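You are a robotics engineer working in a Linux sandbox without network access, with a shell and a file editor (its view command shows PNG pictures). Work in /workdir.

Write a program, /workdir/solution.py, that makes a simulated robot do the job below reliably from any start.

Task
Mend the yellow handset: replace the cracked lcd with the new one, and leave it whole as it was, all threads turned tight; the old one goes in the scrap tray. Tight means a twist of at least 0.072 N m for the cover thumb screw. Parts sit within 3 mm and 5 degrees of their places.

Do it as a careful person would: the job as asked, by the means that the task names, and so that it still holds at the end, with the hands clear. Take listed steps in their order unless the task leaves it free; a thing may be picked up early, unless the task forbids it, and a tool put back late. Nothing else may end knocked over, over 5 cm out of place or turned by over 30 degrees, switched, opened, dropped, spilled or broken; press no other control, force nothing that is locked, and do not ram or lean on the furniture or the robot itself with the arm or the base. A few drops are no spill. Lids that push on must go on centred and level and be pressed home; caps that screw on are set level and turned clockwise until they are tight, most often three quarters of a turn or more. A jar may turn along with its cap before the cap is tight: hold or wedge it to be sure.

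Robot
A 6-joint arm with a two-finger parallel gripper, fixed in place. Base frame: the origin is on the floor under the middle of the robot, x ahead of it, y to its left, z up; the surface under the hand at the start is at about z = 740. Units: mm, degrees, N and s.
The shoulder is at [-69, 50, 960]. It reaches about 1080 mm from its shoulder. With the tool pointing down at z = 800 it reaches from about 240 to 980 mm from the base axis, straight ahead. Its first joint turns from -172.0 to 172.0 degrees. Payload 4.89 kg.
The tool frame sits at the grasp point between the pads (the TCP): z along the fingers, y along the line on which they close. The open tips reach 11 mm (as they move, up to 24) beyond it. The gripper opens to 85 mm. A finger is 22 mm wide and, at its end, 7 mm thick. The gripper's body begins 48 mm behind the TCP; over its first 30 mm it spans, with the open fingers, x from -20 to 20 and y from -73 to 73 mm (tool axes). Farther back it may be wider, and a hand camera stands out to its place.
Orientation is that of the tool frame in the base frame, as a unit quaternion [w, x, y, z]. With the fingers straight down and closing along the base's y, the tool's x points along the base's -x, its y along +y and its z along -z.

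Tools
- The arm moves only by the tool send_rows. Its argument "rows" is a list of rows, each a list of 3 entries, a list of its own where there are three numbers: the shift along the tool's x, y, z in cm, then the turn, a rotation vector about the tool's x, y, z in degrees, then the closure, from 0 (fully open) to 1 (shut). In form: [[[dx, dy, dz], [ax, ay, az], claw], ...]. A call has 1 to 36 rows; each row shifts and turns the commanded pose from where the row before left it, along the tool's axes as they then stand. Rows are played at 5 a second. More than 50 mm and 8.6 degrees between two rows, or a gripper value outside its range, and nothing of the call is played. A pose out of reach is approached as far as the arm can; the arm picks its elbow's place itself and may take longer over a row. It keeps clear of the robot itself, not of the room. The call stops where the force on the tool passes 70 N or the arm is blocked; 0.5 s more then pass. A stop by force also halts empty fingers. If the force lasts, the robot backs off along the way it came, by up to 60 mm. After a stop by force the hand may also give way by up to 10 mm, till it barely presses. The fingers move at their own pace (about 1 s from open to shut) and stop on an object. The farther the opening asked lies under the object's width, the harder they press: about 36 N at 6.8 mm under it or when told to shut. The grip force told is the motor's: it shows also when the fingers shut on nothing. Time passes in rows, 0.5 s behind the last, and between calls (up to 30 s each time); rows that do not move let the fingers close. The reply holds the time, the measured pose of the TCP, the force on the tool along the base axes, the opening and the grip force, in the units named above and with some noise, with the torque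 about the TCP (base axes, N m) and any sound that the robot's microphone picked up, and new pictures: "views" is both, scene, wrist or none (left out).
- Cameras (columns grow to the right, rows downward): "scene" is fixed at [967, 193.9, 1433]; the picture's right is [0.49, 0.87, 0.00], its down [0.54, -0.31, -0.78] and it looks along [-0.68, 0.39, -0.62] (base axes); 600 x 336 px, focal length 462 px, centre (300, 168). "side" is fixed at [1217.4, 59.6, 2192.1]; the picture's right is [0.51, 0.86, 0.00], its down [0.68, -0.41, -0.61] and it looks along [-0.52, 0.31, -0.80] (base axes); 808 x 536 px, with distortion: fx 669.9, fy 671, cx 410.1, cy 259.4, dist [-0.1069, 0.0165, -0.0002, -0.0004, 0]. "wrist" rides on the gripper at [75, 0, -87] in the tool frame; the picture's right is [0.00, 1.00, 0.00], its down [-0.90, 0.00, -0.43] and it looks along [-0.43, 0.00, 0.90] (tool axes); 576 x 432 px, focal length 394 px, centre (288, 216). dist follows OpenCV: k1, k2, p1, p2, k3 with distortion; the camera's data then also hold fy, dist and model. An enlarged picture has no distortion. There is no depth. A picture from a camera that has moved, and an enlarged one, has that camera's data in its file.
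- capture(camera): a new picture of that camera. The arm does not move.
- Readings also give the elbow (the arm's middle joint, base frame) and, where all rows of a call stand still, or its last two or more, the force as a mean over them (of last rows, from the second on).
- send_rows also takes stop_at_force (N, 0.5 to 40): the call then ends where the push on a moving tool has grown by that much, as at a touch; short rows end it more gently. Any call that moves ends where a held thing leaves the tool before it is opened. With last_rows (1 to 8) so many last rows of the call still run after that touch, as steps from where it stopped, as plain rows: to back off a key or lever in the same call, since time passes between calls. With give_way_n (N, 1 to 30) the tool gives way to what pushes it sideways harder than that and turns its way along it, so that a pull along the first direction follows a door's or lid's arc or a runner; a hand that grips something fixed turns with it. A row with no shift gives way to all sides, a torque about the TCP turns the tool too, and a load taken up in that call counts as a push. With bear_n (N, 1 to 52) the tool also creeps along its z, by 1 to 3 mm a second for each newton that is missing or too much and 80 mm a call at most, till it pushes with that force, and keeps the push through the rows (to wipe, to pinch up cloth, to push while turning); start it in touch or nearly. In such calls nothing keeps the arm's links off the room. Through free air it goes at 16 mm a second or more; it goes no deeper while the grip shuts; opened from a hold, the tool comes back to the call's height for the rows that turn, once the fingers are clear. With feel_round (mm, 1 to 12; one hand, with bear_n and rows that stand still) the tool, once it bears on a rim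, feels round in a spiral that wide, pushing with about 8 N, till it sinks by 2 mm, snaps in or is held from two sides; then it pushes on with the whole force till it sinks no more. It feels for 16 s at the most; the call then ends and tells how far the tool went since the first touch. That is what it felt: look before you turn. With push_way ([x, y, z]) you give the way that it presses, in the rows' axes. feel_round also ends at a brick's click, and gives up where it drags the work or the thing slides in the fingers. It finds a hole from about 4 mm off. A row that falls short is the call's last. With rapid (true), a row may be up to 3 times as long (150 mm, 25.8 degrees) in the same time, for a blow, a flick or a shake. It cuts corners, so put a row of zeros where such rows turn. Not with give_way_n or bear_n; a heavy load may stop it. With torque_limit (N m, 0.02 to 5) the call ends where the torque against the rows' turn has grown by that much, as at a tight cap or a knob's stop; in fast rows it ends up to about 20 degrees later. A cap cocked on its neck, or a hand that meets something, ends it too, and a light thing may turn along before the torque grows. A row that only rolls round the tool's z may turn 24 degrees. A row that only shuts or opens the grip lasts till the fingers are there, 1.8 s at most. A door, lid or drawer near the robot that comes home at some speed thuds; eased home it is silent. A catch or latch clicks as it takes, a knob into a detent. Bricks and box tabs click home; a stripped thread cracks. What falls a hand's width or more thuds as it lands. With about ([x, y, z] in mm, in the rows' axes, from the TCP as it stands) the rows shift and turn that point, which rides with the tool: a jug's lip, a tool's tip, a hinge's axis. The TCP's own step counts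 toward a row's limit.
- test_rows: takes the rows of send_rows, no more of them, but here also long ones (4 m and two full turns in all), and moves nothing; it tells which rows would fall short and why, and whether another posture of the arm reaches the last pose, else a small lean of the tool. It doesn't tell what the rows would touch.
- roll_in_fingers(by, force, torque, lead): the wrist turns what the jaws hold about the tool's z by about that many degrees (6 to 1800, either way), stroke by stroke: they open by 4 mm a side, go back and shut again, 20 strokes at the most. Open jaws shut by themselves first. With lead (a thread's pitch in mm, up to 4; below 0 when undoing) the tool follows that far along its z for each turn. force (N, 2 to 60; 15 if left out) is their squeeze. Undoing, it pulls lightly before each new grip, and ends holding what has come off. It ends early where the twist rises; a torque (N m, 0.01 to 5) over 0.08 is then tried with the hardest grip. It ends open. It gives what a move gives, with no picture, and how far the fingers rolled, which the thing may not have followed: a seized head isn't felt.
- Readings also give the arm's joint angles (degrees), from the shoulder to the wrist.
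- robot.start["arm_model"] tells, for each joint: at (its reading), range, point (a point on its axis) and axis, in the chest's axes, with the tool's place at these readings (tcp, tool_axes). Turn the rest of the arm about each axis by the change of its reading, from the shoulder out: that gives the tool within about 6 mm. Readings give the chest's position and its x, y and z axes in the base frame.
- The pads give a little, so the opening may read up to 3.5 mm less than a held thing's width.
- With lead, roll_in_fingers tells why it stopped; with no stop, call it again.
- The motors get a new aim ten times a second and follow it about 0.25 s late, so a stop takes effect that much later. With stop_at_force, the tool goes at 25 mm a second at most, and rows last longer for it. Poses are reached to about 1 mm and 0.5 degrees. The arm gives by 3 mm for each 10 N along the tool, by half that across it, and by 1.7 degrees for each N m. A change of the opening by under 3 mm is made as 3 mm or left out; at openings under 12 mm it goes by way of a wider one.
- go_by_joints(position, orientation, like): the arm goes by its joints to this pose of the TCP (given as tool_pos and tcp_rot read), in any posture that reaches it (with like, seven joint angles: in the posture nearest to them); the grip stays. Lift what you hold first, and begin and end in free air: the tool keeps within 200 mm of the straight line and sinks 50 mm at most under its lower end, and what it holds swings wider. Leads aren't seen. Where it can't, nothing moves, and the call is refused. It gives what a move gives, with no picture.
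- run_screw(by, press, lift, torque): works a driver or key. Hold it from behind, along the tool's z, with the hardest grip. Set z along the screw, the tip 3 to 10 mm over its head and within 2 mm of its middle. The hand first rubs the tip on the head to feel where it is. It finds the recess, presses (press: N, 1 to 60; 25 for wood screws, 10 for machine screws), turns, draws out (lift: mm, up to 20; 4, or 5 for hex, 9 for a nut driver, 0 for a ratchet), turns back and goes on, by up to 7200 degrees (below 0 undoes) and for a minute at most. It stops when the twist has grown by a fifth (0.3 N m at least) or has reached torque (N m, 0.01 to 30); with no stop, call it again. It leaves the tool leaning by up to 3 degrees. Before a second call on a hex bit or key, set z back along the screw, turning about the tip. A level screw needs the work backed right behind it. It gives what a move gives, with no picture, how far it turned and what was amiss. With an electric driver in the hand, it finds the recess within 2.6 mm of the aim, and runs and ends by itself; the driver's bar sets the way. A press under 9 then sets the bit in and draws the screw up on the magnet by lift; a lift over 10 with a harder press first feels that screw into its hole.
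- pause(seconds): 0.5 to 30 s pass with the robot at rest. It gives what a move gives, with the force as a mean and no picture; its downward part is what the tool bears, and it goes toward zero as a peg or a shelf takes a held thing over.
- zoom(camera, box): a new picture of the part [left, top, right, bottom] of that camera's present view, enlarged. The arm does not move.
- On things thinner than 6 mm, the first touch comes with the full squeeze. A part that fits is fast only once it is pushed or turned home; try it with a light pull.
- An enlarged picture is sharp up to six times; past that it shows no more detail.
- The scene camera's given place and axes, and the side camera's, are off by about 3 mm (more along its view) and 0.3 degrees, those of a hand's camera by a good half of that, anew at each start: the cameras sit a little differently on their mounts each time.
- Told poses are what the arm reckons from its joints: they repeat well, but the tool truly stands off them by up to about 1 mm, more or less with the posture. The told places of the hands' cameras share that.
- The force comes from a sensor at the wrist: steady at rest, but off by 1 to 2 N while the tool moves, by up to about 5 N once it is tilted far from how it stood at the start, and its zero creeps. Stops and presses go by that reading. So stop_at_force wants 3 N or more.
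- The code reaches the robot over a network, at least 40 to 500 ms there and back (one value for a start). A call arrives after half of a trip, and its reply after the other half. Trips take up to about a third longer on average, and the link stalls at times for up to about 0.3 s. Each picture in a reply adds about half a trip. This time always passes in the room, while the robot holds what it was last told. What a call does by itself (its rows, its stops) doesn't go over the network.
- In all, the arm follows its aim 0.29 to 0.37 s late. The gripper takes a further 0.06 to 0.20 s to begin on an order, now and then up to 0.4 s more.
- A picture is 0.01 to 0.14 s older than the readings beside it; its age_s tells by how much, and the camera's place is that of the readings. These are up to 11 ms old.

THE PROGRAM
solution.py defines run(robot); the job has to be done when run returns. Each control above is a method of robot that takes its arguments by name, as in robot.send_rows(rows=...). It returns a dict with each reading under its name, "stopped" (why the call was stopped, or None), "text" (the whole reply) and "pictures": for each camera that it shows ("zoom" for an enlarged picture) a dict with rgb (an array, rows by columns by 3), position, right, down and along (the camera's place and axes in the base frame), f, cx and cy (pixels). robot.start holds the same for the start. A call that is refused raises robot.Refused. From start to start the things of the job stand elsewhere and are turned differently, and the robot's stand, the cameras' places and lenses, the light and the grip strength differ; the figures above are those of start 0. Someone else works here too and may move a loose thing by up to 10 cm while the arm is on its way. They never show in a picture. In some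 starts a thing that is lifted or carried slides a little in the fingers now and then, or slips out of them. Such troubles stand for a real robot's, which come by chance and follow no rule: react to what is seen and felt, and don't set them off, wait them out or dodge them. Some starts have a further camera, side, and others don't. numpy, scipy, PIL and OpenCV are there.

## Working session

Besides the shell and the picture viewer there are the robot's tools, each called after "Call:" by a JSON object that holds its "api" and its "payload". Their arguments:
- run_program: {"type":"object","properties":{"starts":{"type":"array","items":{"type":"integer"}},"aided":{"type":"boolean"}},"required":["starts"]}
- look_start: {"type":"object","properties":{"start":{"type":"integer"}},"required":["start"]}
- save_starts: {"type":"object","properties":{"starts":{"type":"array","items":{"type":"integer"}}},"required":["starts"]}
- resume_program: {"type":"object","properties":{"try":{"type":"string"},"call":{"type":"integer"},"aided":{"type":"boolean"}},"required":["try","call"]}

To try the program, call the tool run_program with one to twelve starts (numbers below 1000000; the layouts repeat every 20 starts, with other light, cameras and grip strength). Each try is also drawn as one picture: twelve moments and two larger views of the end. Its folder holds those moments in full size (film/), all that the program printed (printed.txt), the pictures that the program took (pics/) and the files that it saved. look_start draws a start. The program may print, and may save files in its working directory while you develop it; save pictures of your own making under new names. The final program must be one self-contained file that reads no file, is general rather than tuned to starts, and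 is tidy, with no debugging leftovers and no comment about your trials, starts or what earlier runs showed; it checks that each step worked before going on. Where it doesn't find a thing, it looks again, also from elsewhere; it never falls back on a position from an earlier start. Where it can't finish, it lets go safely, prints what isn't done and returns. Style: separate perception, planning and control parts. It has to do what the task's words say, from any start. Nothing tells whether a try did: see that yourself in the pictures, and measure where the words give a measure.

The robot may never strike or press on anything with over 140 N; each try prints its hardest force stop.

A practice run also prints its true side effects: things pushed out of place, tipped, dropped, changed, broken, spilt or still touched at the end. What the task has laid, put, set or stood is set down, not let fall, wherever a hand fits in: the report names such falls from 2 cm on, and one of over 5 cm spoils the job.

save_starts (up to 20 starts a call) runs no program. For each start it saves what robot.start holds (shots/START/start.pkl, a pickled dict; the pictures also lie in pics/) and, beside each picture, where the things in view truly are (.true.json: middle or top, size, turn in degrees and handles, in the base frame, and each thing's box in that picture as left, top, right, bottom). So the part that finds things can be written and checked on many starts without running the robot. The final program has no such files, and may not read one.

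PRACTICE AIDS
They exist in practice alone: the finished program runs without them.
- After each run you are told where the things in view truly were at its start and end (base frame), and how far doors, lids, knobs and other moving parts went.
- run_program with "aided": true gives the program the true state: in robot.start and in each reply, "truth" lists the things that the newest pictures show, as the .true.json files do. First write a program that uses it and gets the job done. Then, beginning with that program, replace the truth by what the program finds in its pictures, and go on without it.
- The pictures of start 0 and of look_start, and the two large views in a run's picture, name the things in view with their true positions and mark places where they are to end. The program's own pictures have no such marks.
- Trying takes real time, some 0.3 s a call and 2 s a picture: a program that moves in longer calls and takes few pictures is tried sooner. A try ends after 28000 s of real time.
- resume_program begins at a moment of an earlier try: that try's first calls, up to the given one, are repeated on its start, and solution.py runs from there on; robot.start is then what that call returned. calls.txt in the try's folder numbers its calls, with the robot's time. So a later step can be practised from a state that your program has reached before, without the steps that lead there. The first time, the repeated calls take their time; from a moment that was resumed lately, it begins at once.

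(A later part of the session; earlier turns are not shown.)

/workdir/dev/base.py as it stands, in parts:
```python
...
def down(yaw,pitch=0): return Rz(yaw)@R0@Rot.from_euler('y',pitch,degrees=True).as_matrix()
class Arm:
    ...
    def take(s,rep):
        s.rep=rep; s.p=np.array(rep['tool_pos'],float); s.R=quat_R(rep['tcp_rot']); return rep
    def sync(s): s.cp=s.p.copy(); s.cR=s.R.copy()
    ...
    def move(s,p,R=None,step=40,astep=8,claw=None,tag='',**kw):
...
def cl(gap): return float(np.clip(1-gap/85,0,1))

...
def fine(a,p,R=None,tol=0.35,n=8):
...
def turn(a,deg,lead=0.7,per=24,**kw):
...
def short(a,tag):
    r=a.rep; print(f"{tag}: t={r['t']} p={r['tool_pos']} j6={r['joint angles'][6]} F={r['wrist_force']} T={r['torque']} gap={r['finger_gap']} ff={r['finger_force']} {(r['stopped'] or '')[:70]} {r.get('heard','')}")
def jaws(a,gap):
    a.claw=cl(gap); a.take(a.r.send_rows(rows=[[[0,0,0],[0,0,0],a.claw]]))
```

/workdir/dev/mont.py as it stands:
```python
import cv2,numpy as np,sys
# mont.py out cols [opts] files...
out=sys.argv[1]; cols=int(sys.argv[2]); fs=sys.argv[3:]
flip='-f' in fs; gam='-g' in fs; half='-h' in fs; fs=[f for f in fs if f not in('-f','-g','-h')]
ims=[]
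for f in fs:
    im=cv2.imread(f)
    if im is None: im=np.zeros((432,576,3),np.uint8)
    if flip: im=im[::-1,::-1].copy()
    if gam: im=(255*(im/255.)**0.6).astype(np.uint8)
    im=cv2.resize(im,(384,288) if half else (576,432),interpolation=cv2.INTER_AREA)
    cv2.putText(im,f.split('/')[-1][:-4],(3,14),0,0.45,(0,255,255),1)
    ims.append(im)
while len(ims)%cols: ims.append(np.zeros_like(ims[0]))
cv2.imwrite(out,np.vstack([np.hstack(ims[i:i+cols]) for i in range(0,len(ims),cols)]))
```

View /workdir/pics/m1.png

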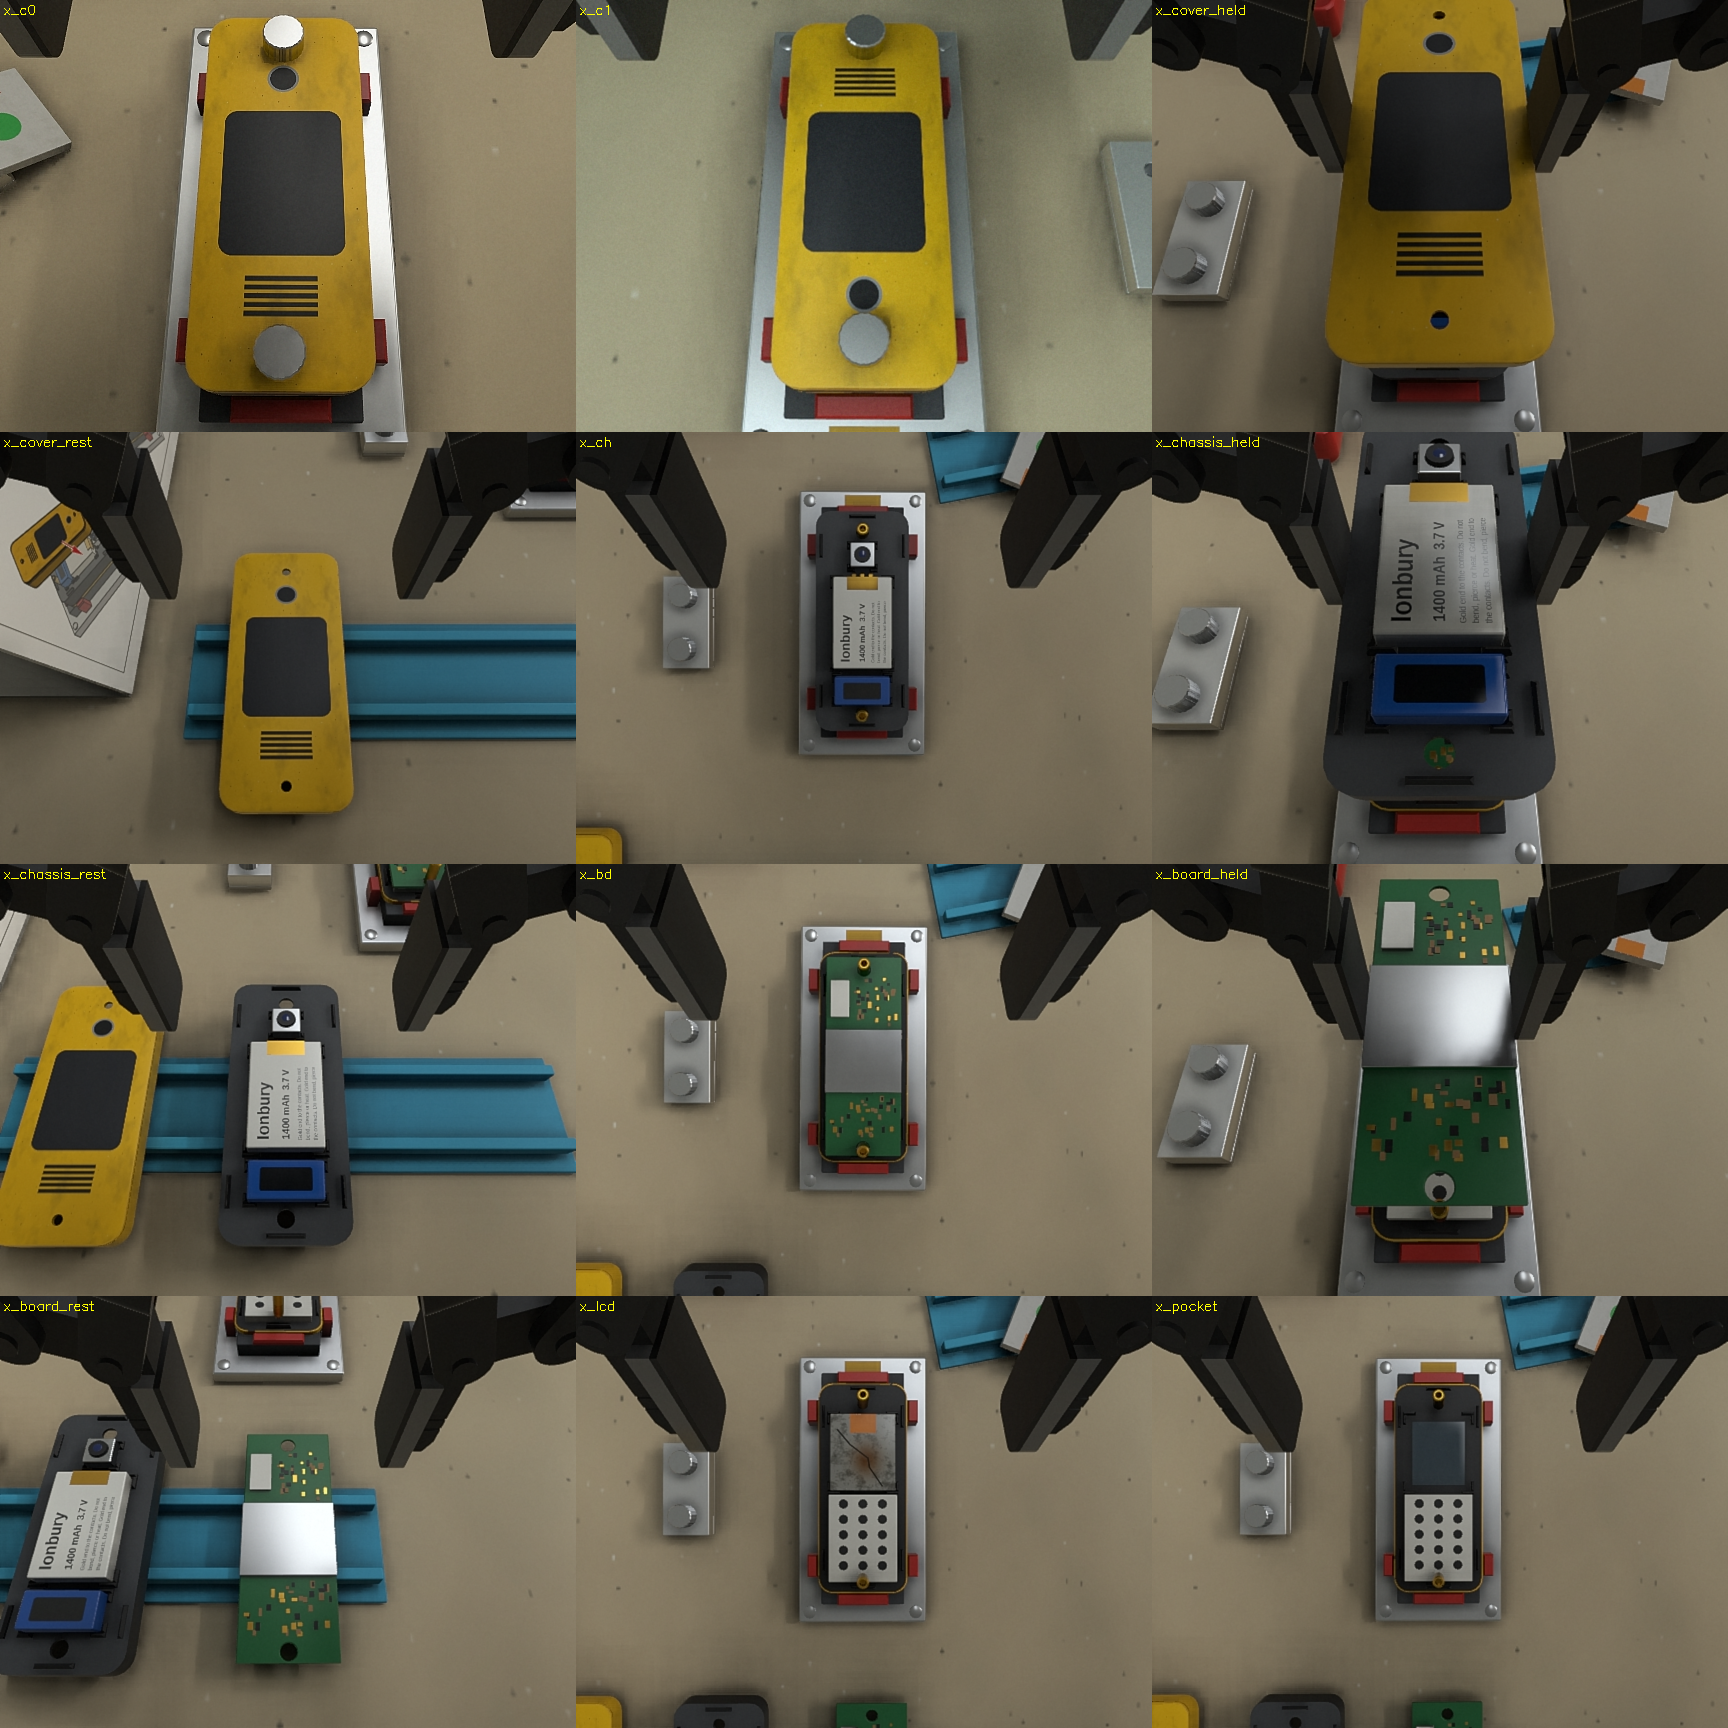

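```bash
cd /workdir && python - <<'E'
import json,glob,collections,numpy as np,pickle
S=collections.defaultdict(set)
for s in range(20):
    T={}
    for f in glob.glob(f'shots/{s}/pics/*.true.json'):
        for t in json.load(open(f))['things']:
            S[t['name']].add(tuple(t['size'])); T.setdefault(t['name'],[]).append(t)
    h=T['handset back cover'][0]; l=T['new lcd'][0] if 'new lcd' in T else None
    st=pickle.load(open(f'shots/{s}/start.pkl','rb'))
    print(s,h['centre'][:2],h['yaw'],'lcd',l and (l['centre'],l['yaw'],l['tilt']),'tool',st['tool_pos'],list(st['pictures']), st['chest position'])
for k,v in S.items(): print(k,v)
print(st['arm_model'])
E
```

```text
0 [390.0, 555.0] 0.0 lcd ([498.0, 438.0, 754.0], 159.0, 0) tool [148.6, 595.5, 1029.6] ['scene', 'wrist', 'side'] [0.0, 0.1, 960.0]
1 [440.0, 555.0] 0.0 lcd ([761.0, 580.0, 742.0], 8.0, 0) tool [539.8, 150.9, 987.1] ['scene', 'wrist', 'side'] [-0.2, 0.1, 960.2]
2 [440.0, 555.0] 0.0 lcd ([582.0, 467.0, 754.0], 37.0, 22) tool [445.6, 330.3, 1049.3] ['scene', 'wrist', 'side'] [0.1, 0.2, 960.0]
3 [103.0, 753.0] -45.0 lcd ([23.0, 630.0, 742.0], -123.0, 0) tool [-175.0, 585.2, 1034.0] ['scene', 'wrist', 'side'] [-0.1, 0.1, 960.1]
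4 [340.0, 505.0] 0.0 lcd ([419.0, 397.0, 742.0], -50.0, 0) tool [251.4, 387.3, 994.7] ['scene', 'wrist', 'side'] [-0.0, -0.0, 960.1]
5 [440.0, 505.0] 0.0 lcd ([592.0, 512.0, 744.0], -97.0, 5) tool [385.3, 327.4, 1060.8] ['scene', 'wrist', 'side'] [0.0, 0.1, 960.1]
6 [490.0, 555.0] 0.0 lcd ([690.0, 469.0, 752.0], 7.0, 30) tool [158.7, 525.9, 1051.7] ['scene', 'wrist', 'side'] [-0.1, 0.1, 960.1]
7 [240.0, 605.0] 0.0 lcd ([404.0, 494.0, 742.0], 77.0, 0) tool [269.4, 437.3, 1033.4] ['scene', 'wrist', 'side'] [0.0, -0.3, 959.9]
8 [340.0, 505.0] 0.0 lcd ([217.0, 520.0, 742.0], 20.0, 0) tool [149.5, 462.2, 1024.1] ['scene', 'wrist', 'side'] [0.1, -0.0, 959.9]
9 [605.0, 460.0] -90.0 lcd ([605.0, 192.0, 742.0], -126.0, 0) tool [456.7, 391.5, 993.1] ['scene', 'wrist', 'side'] [-0.0, -0.1, 960.0]
10 [390.0, 555.0] 0.0 lcd ([552.0, 556.0, 744.0], -152.0, 3) tool [546.1, 171.6, 1065.4] ['scene', 'wrist', 'side'] [-0.1, 0.0, 960.0]
11 [490.0, 505.0] 0.0 lcd ([708.0, 478.0, 752.0], 166.0, 24) tool [203.7, 395.5, 1070.7] ['scene', 'wrist', 'side'] [0.0, -0.1, 960.1]
12 [440.0, 555.0] 0.0 lcd ([460.0, 430.0, 742.0], -38.0, 0) tool [441.3, 339.6, 1011.3] ['scene', 'wrist', 'side'] [-0.1, 0.1, 960.0]
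13 [440.0, 505.0] 0.0 lcd ([456.0, 446.0, 748.0], 59.0, 10) tool [550.2, 307.4, 1056.1] ['scene', 'wrist', 'side'] [0.1, -0.1, 960.0]
14 [440.0, 605.0] 0.0 lcd ([557.0, 522.0, 742.0], 18.0, 0) tool [554.5, 82.0, 1023.9] ['scene', 'wrist', 'side'] [-0.0, 0.1, 959.9]
15 [555.0, 610.0] -90.0 lcd ([465.0, 679.0, 742.0], 80.0, 0) tool [634.5, 76.4, 1008.5] ['scene', 'wrist', 'side'] [0.0, 0.1, 959.9]
16 [390.0, 555.0] 0.0 lcd ([645.0, 479.0, 749.0], 6.0, 15) tool [-76.7, 580.4, 1018.2] ['scene', 'wrist', 'side'] [0.2, -0.1, 959.9]
17 [390.0, 555.0] 0.0 lcd ([427.0, 673.0, 752.0], 41.0, 26) tool [234.3, 541.5, 1009.8] ['scene', 'wrist', 'side'] [0.2, -0.0, 960.0]
18 [390.0, 505.0] 0.0 lcd ([655.0, 468.0, 742.0], 147.0, 0) tool [253.9, 524.8, 1079.5] ['scene', 'wrist', 'side'] [0.2, -0.1, 960.0]
19 [440.0, 505.0] 0.0 lcd ([719.0, 419.0, 742.0], 25.0, 0) tool [434.5, 466.0, 1001.3] ['scene', 'wrist', 'side'] [-0.1, 0.1, 960.0]
new lcd {(47.0, 40.0, 5.0)}
handset chassis {(132.0, 56.0, 14.0)}
handset back cover {(132.0, 56.0, 11.0)}
handset front cover {(132.0, 56.0, 23.0)}
cover thumb screw {(15.0, 15.0, 16.0)}
scrap {(104.0, 94.0)}
parts rest {(58.0, 80.0, 12.0), (64.0, 290.0, 12.0), (72.0, 260.0, 12.0)}
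screw stand {(60.0, 30.0, 12.0)}
leaflet {(420.0, 193.0, 265.0)}
scrap tray {(110.0, 100.0, 24.0)}
replacement screen {(124.0, 58.0, 2.0)}
slim battery {(65.0, 36.0, 4.0)}
thumb nut {(24.0, 24.0, 14.0)}
open phone body {(124.0, 58.0, 6.0)}
end stop {(32.0, 76.0, 26.0)}
{'at': [38.3, 15.23, 0.0, 93.62, 108.84, 90.01, 38.36], 'range': [[-170.0, 170.0], [-95.0, 112.0], [0.0, 0.0], [2.0, 164.0], [-66.0, 273.0], [-170.0, 170.0], [-175.0, 175.0]], 'point': [[60.0, 0.0, 0.0], [-25.5, 108.3, 0.0], [-25.5, 108.3, 0.0], [143.3, 74.7, 410.1], [434.4, 304.6, 283.5], [355.7, 404.3, 283.5], [434.2, 466.2, 183.5]], 'axis': [[0.0, 0.0, 1.0], [-0.6198, 0.7848, 0.0], [0.0, 0.0, 0.0], [-0.6198, 0.7848, 0.0], [0.6198, -0.7848, 0.0], [-0.7848, -0.6198, 0.0], [0.0, -0.0001, -1.0]], 'slides': [False, False, False, False, False, False, False], 'tcp': [434.2, 466.2, 41.4], 'tool_axes': [[-1.0, 0.001, 0.0], [0.001, 1.0, -0.0001], [0.0, -0.0001, -1.0]]}
```

```bash
cd /workdir && python - <<'E'
import json,glob,collections,numpy as np,pickle
for s in range(20):
    T={}
    for f in glob.glob(f'shots/{s}/pics/*.true.json'):
        for t in json.load(open(f))['things']:
            T[(t['name'],tuple(t['size']))]=t
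    h=[t for k,t in T.items() if k[0]=='handset back cover'][0]
    c=np.array(h['centre'][:2]); a=np.radians(h['yaw']); R=np.array([[np.cos(a),-np.sin(a)],[np.sin(a),np.cos(a)]])
    o=f"{s:2d} r={np.hypot(c[0]-60,c[1]):.0f} "
    for k,n in [(('parts rest',(64.,290.,12.)),'long'),(('screw stand',(60.,30.,12.)),'st'),(('scrap tray',(110.,100.,24.)),'tray'),(('parts rest',(58.,80.,12.)),'sm'),(('new lcd',(47.,40.,5.)),'lcd'),(('leaflet',(420.,193.,265.)),'lf')]:
        t=T.get(k)
        if t is None: o+=f' {n} -'; continue
        p=np.array(t['centre'][:2]); q=R.T@(p-c)
        o+=f" {n}({q[0]:.0f},{q[1]:.0f},{t['yaw']-h['yaw']:.0f}|{np.hypot(p[0]-60,p[1]):.0f})"
    print(o)
E
python dev/mont.py pics/m1.png 3 shots/{3,15,9}/pics/000_side.png shots/{3,15,9}/pics/000_scene.png
```

```text
 0 r=646  long(-200,90,0|658) st(0,115,0|747) tray - sm - lcd(108,-117,159|619) lf(0,359,0|972)
 1 r=673  long - st - tray - sm - lcd(321,25,8|910) lf -
 2 r=673  long - st - tray - sm(121,-116,0|666) lcd(142,-88,37|700) lf -
 3 r=754  long - st - tray - sm - lcd(30,-144,-78|631) lf -
 4 r=577  long(-200,90,0|600) st(0,115,0|680) tray(200,115,0|784) sm(190,-15,0|679) lcd(79,-108,-50|535) lf -
 5 r=632  long(-200,90,0|622) st(0,115,0|727) tray - sm(196,-10,-8|759) lcd(152,7,-97|738) lf -
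 6 r=702  long(-200,90,0|685) st - tray - sm - lcd(200,-86,7|785) lf -
 7 r=631  long - st(0,115,0|742) tray(200,115,0|814) sm(190,-15,0|696) lcd(164,-111,77|602) lf -
 8 r=577  long(-200,90,0|600) st(0,115,0|680) tray - sm - lcd(-123,15,20|543) lf -
 9 r=713  long(-200,90,0|916) st(0,115,0|804) tray(6,-108,169|630) sm(190,-15,0|595) lcd(268,-0,-36|578) lf -
10 r=646  long - st - tray - sm - lcd(162,1,-152|742) lf -
11 r=663  long(-200,90,0|638) st - tray - sm - lcd(218,-27,166|805) lf -
12 r=673  long - st(0,115,0|770) tray - sm(190,-15,0|785) lcd(20,-125,-38|587) lf -
13 r=632  long - st - tray(200,115,0|849) sm(190,-15,0|752) lcd(16,-59,59|596) lf -
14 r=714  long - st - tray - sm - lcd(117,-83,18|721) lf -
15 r=786  long - st - tray(200,115,0|735) sm - lcd(-69,-90,170|791) lf(700,359,0|859)
16 r=646  long(-200,90,0|658) st - tray - sm - lcd(255,-76,6|756) lf -
17 r=646  long(-200,90,0|658) st(30,140,37|783) tray - sm(190,-15,0|750) lcd(37,118,41|767) lf(101,307,-1|964)
18 r=603  long(-200,90,0|609) st(0,115,0|702) tray - sm - lcd(265,-37,147|757) lf -
19 r=632  long(-200,90,0|622) st(0,115,0|727) tray(200,115,0|849) sm(190,-15,0|752) lcd(279,-86,25|781) lf(-11,356,1|937)
```

View /workdir/pics/m1.png

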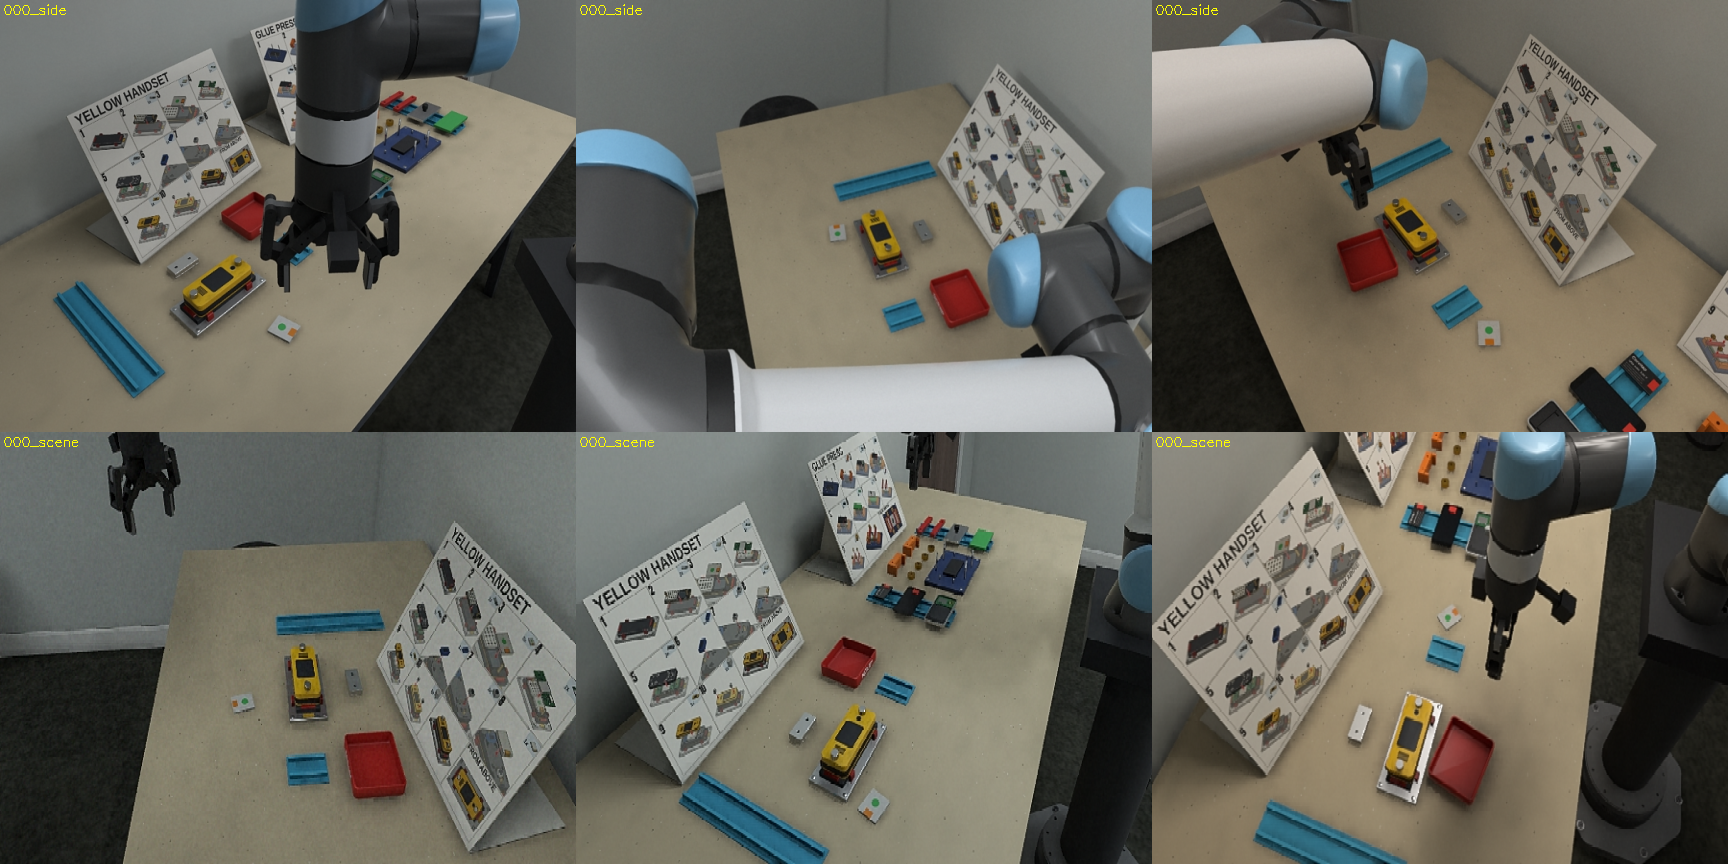

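```bash
cd /workdir && cat > dev/e1.py <<'E'
def run(robot):
    a=Arm(robot); a.quiet=1
    tru=robot.start['truth']
    sc=sorted([t['centre'] for t in tru if 'thumb screw' in t['name']])
    l=[t for t in tru if t['name']=='new lcd'][0]['centre']
    mode={438:0,467:1,397:2}[int(l[1])]
    x,y,_=sc[0]
    a.move([x,y,900],down(0),claw=cl(26)); a.move([x,y,830]); fine(a,[x,y,809])
    def T():
        a.take(robot.pause(seconds=0.5)); return a.rep['torque'][2]
    print('base',[T() for i in range(5)], a.rep.keys())
    jaws(a,5); short(a,'grip'); print([T() for i in range(3)])
    turn(a,-90,per=10); short(a,'loosened'); print([T() for i in range(3)])
    if mode==0:
        turn(a,60,per=10); out=[]
        for i in range(26):
            r=turn(a,6); out.append((round(r['joint angles'][6]),r['torque'][2]))
            if 'crack' in r['text']: print('CRACK',i,r['text'][-150:]); break
        print(out)
    elif mode==1:
        r=turn(a,170,per=3.0*2,torque_limit=0.09); short(a,'tl'); print([T() for i in range(3)])
        out=[]
        for i in range(8):
            r=turn(a,2); out.append((round(r['joint angles'][6],1),r['torque'][2]))
        print(out)
    else:
        r=a.take(robot.roll_in_fingers(by=360,force=20,torque=0.11,lead=0.7)); print(r['text'][-400:]); a.sync()
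        jaws(a,5); out=[]
        for i in range(10):
            r=turn(a,2); out.append((round(r['joint angles'][6],1),r['torque'][2]))
        print(out)
    jaws(a,26); a.move([x,y,900])
E
cat dev/base.py dev/e1.py > solution.py
```

```text
(no output)
```

Call:
{"api": "run_program", "payload": {"starts": [0,2,4], "aided": true}}

```text
start 0: the program ran to its end; ended at 47 s after 45 calls; force stops 0; side effects: none; picture: runs/016_start0/film.png
truly, at the start (base frame, mm): new lcd middle [498.0, 438.0, 754.0], turned 159.0 degrees; handset chassis middle [390.0, 555.0, 768.0], turned 0.0 degrees; handset back cover middle [390.0, 555.0, 778.0], turned 0.0 degrees; handset front cover middle [390.0, 555.0, 770.0], turned 0.0 degrees; cover thumb screw middle [334.0, 555.0, 784.0], turned 0.0 degrees; cover thumb screw middle [443.0, 555.0, 784.0], turned 0.0 degrees; scrap top [590.0, 670.0, 744.0], turned 0.0 degrees; parts rest middle [190.0, 645.0, 746.0], turned 0.0 degrees; screw stand middle [390.0, 670.0, 746.0], turned 0.0 degrees; leaflet middle [390.0, 914.0, 873.0], turned 0.0 degrees
truly, at the end (base frame, mm): new lcd middle [498.0, 438.0, 754.0], turned 159.0 degrees; handset chassis middle [390.0, 555.0, 768.0], turned 0.0 degrees; handset back cover middle [390.0, 555.0, 778.0], turned 0.0 degrees; handset front cover middle [390.0, 555.0, 770.0], turned 0.0 degrees; cover thumb screw middle [334.0, 555.0, 784.0], turned -75.0 degrees; cover thumb screw middle [443.0, 555.0, 784.0], turned 0.0 degrees; scrap top [590.0, 670.0, 744.0], turned 0.0 degrees; screw stand middle [390.0, 670.0, 746.0], turned 0.0 degrees; parts rest middle [190.0, 645.0, 746.0], turned 0.0 degrees; parts rest middle [508.0, 469.0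, 746.0], turned 11.0 degrees; scrap tray middle [590.0, 670.0, 752.0], turned 0.0 degrees; leaflet middle [390.0, 914.0, 873.0], turned 0.0 degrees
base [0.02, 0.01, 0.02, 0.01, 0.02] dict_keys(['stopped', 'text', 't', 'tool_pos', 'tcp_rot', 'wrist_force', 'mean force', 'torque', 'finger_gap', 'finger_force', 'joint angles', 'elbow', 'chest position', 'chest axes', 'truth', 'pictures'])
grip: t=10.8 p=[333.9, 555.3, 809.0] j6=51.1 F=[-0.3, 2.9, 0.4] T=[0.01, -0.07, 0.02] gap=14.8 ff=28.9  
[0.02, 0.0, 0.01]
loosened: t=16.4 p=[334.4, 554.9, 809.1] j6=-38.9 F=[1.2, 0.5, 0.4] T=[-0.07, 0.08, 0.0] gap=14.8 ff=29.3  
[0.03, 0.02, 0.02]
[(27, 0.05), (33, 0.04), (39, 0.07), (45, 0.05), (51, 0.07), (57, 0.05), (63, 0.07), (69, 0.08), (75, 0.08), (81, 0.07), (87, 0.08), (93, 0.07), (99, 0.09), (105, 0.09), (111, 0.12), (117, 0.12), (123, 0.13), (129, 0.13), (135, 0.15), (141, 0.14), (147, 0.05), (153, 0.12), (159, 0.11), (165, 0.17), (171, 0.13), (175, 0.07)]

start 2: the program ran to its end; ended at 51 s after 38 calls; force stops 0; side effects: none; picture: runs/016_start2/film.png
truly, at the start (base frame, mm): new lcd middle [582.0, 467.0, 754.0], turned 37.0 degrees; handset chassis middle [440.0, 555.0, 768.0], turned 0.0 degrees; handset back cover middle [440.0, 555.0, 778.0], turned 0.0 degrees; handset front cover middle [440.0, 555.0, 770.0], turned 0.0 degrees; cover thumb screw middle [384.0, 555.0, 784.0], turned 0.0 degrees; cover thumb screw middle [493.0, 555.0, 784.0], turned 0.0 degrees; scrap top [640.0, 670.0, 744.0], turned 0.0 degrees; parts rest middle [561.0, 439.0, 746.0], turned 0.0 degrees
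truly, at the end (base frame, mm): new lcd middle [582.0, 467.0, 754.0], turned 37.0 degrees; handset chassis middle [440.0, 555.0, 768.0], turned 0.0 degrees; handset back cover middle [440.0, 555.0, 778.0], turned 0.0 degrees; handset front cover middle [440.0, 555.0, 770.0], turned 0.0 degrees; cover thumb screw middle [384.0, 555.0, 784.0], turned -42.0 degrees; cover thumb screw middle [493.0, 555.0, 784.0], turned 0.0 degrees; scrap top [640.0, 670.0, 744.0], turned 0.0 degrees; screw stand middle [440.0, 670.0, 746.0], turned 0.0 degrees; parts rest middle [240.0, 645.0, 746.0], turned 0.0 degrees; parts rest middle [561.0, 439.0, 746.0], turned 0.0 degrees; scrap tray middle [640.0, 670.0, 752.0], turned 0.0 degrees; leaflet middle [569.0, 877.0, 873.0], turned -5.0 degrees
base [0.0, -0.01, 0.0, -0.01, -0.01] dict_keys(['stopped', 'text', 't', 'tool_pos', 'tcp_rot', 'wrist_force', 'mean force', 'torque', 'finger_gap', 'finger_force', 'joint angles', 'elbow', 'chest position', 'chest axes', 'truth', 'pictures'])
grip: t=20.0 p=[383.7, 555.1, 809.0] j6=47.7 F=[0.1, -0.9, 0.5] T=[0.19, -0.01, -0.01] gap=14.7 ff=31.6  
[-0.02, -0.01, -0.01]
loosened: t=25.9 p=[383.9, 555.0, 809.2] j6=-42.3 F=[0.4, -0.4, 0.5] T=[0.06, -0.02, -0.03] gap=14.7 ff=31.4  
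[0.0, 0.0, 0.0]
tl: t=36.7 p=[383.7, 555.1, 808.9] j6=74.7 F=[0.5, -0.1, -0.3] T=[0.01, 0.05, -0.09] gap=14.7 ff=31.7 stopped in row 21: the torque grew by the amount asked; the commanded  
[-0.03, -0.02, -0.02]
[(76.0, 0.07), (78.0, 0.05), (80.0, 0.05), (82.0, 0.04), (84.0, 0.06), (86.0, 0.09), (88.1, 0.06), (90.1, 0.07)]

start 4: the program ran to its end; ended at 59 s after 38 calls; force stops 0; side effects: none; picture: runs/016_start4/film.png
truly, at the start (base frame, mm): new lcd middle [419.0, 397.0, 742.0], turned -50.0 degrees; handset chassis middle [340.0, 505.0, 768.0], turned 0.0 degrees; handset back cover middle [340.0, 505.0, 778.0], turned 0.0 degrees; handset front cover middle [340.0, 505.0, 770.0], turned 0.0 degrees; cover thumb screw middle [284.0, 505.0, 784.0], turned 0.0 degrees; cover thumb screw middle [393.0, 505.0, 784.0], turned 0.0 degrees; scrap top [540.0, 620.0, 744.0], turned 0.0 degrees; parts rest middle [140.0, 595.0, 746.0], turned 0.0 degrees; screw stand middle [340.0, 620.0, 746.0], turned 0.0 degrees; parts rest middle [530.0, 490.0, 746.0], turned 0.0 degrees; scrap tray middle [540.0, 620.0, 752.0], turned 0.0 degrees
truly, at the end (base frame, mm): new lcd middle [419.0, 397.0, 742.0], turned -50.0 degrees; handset chassis middle [340.0, 505.0, 768.0], turned 0.0 degrees; handset back cover middle [340.0, 505.0, 778.0], turned 0.0 degrees; handset front cover middle [340.0, 505.0, 770.0], turned 0.0 degrees; cover thumb screw middle [284.0, 505.0, 784.0], turned -74.0 degrees; cover thumb screw middle [393.0, 505.0, 784.0], turned 0.0 degrees; scrap top [540.0, 620.0, 744.0], turned 0.0 degrees; screw stand middle [340.0, 620.0, 746.0], turned 0.0 degrees; parts rest middle [140.0, 595.0, 746.0], turned 0.0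 degrees; parts rest middle [530.0, 490.0, 746.0], turned 0.0 degrees; scrap tray middle [540.0, 620.0, 752.0], turned 0.0 degrees; leaflet middle [356.0, 862.0, 873.0], turned -1.0 degrees
base [0.02, 0.01, 0.02, 0.02, 0.02] dict_keys(['stopped', 'text', 't', 'tool_pos', 'tcp_rot', 'wrist_force', 'mean force', 'torque', 'finger_gap', 'finger_force', 'joint angles', 'elbow', 'chest position', 'chest axes', 'truth', 'pictures'])
grip: t=19.4 p=[284.0, 504.9, 808.8] j6=52.0 F=[0.1, 0.7, 0.4] T=[-0.03, 0.04, 0.0] gap=14.8 ff=37.1  
[0.0, 0.0, 0.0]
loosened: t=25.4 p=[284.5, 504.3, 808.9] j6=-38.1 F=[0.6, 0.2, 0.7] T=[-0.06, 0.0, 0.0] gap=14.8 ff=37.1  
[0.03, 0.02, 0.02]
orce: [-0.2, 0.4, 0.3]
mean force: [-0.29, 0.41, 0.28]
torque: [-0.06, -0.02, 0.02]
finger_gap: 22.9
finger_force: 0.0
joint angles: [52.1, 24.8, 0.0, 113.9, 138.5, 90.1, 51.3]
elbow: [163.8, 145.0, 1346.2]
chest position: [-0.0, -0.0, 960.1]
chest axes: [[1.0, 0.0, 0.0], [0.0, 1.0, 0.0], [0.0, 0.0, 1.0]]
fingers rolled: 107.0
strokes: 3
stopped: the twist at the wrist rose to the torque asked for
[(53.1, 0.07), (55.0, 0.1), (56.9, 0.16), (58.9, 0.12), (60.8, 0.15), (62.8, 0.11), (65.0, 0.13), (66.9, 0.14), (68.8, 0.17), (70.8, 0.15)]
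```

```bash
cd /workdir && cat > dev/ortho.py <<'E'
import pickle,numpy as np,cv2
def load(f):
    d=pickle.load(open(f,'rb')); p=d['pic']
    return {k:(np.array(v) if isinstance(v,(list,np.ndarray)) else v) for k,v in p.items()},d['rep']
def ortho(p,c,z,hx,hy,s=6,yaw=0,grid=10,gam=1):
    xs=np.arange(-hx*s,hx*s+1)/s; ys=-np.arange(-hy*s,hy*s+1)/s
    X,Y=np.meshgrid(xs,ys); a=np.radians(yaw)
    P=np.stack([c[0]+X*np.cos(a)-Y*np.sin(a),c[1]+X*np.sin(a)+Y*np.cos(a),0*X+z],-1)-p['position']
    Z=P@p['along']; u=p['cx']+p['f']*(P@p['right'])/Z-0.5; v=p['cy']+p['f']*(P@p['down'])/Z-0.5
    im=cv2.remap(p['rgb'][:,:,::-1].copy(),u.astype('f4'),v.astype('f4'),cv2.INTER_CUBIC)
    im=(255*(im/255.)**gam).astype('u1')
    for x in range(-hx//grid*grid,hx+1,grid):
        cv2.line(im,((x+hx)*s,0),((x+hx)*s,8),(0,255,255),1); cv2.putText(im,str(x),((x+hx)*s-8,20),0,0.35,(0,255,255))
        for y in range(-hy//grid*grid,hy+1,grid): cv2.circle(im,((x+hx)*s,(hy-y)*s),1,(255,0,255),-1)
    for y in range(-hy//grid*grid,hy+1,grid): cv2.putText(im,str(y),(2,(hy-y)*s+4),0,0.35,(0,255,255))
    return im
E
python - <<'E'
import sys; sys.path.insert(0,'/workdir/dev')
from ortho import *
R='/workdir/runs/'
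ims=[ortho(load(R+'015_start17/x_c0.pkl')[0],(390,555),783,72,34),
ortho(load(R+'010_start0/x_cha.pkl')[0],(390,555),772,72,34,gam=.5),
ortho(load(R+'010_start0/x_chb.pkl')[0],(390,555),772,72,34,gam=.5),
ortho(load(R+'010_start0/x_ch.pkl')[0],(390,555),781,72,34,gam=.7),
ortho(load(R+'010_start0/x_bda.pkl')[0],(390,555),770,72,34,gam=.7),
ortho(load(R+'010_start0/x_bdb.pkl')[0],(390,555),770,72,34,gam=.7),
ortho(load(R+'011_start0/x_pocketa.pkl')[0],(390,555),763,72,34,gam=.5),
ortho(load(R+'011_start0/x_pocketb.pkl')[0],(390,555),763,72,34,gam=.5)]
cv2.imwrite('/workdir/pics/m1.png',np.vstack([np.hstack(ims[i:i+2]) for i in range(0,8,2)]))
E
```

```text
(no output)
```

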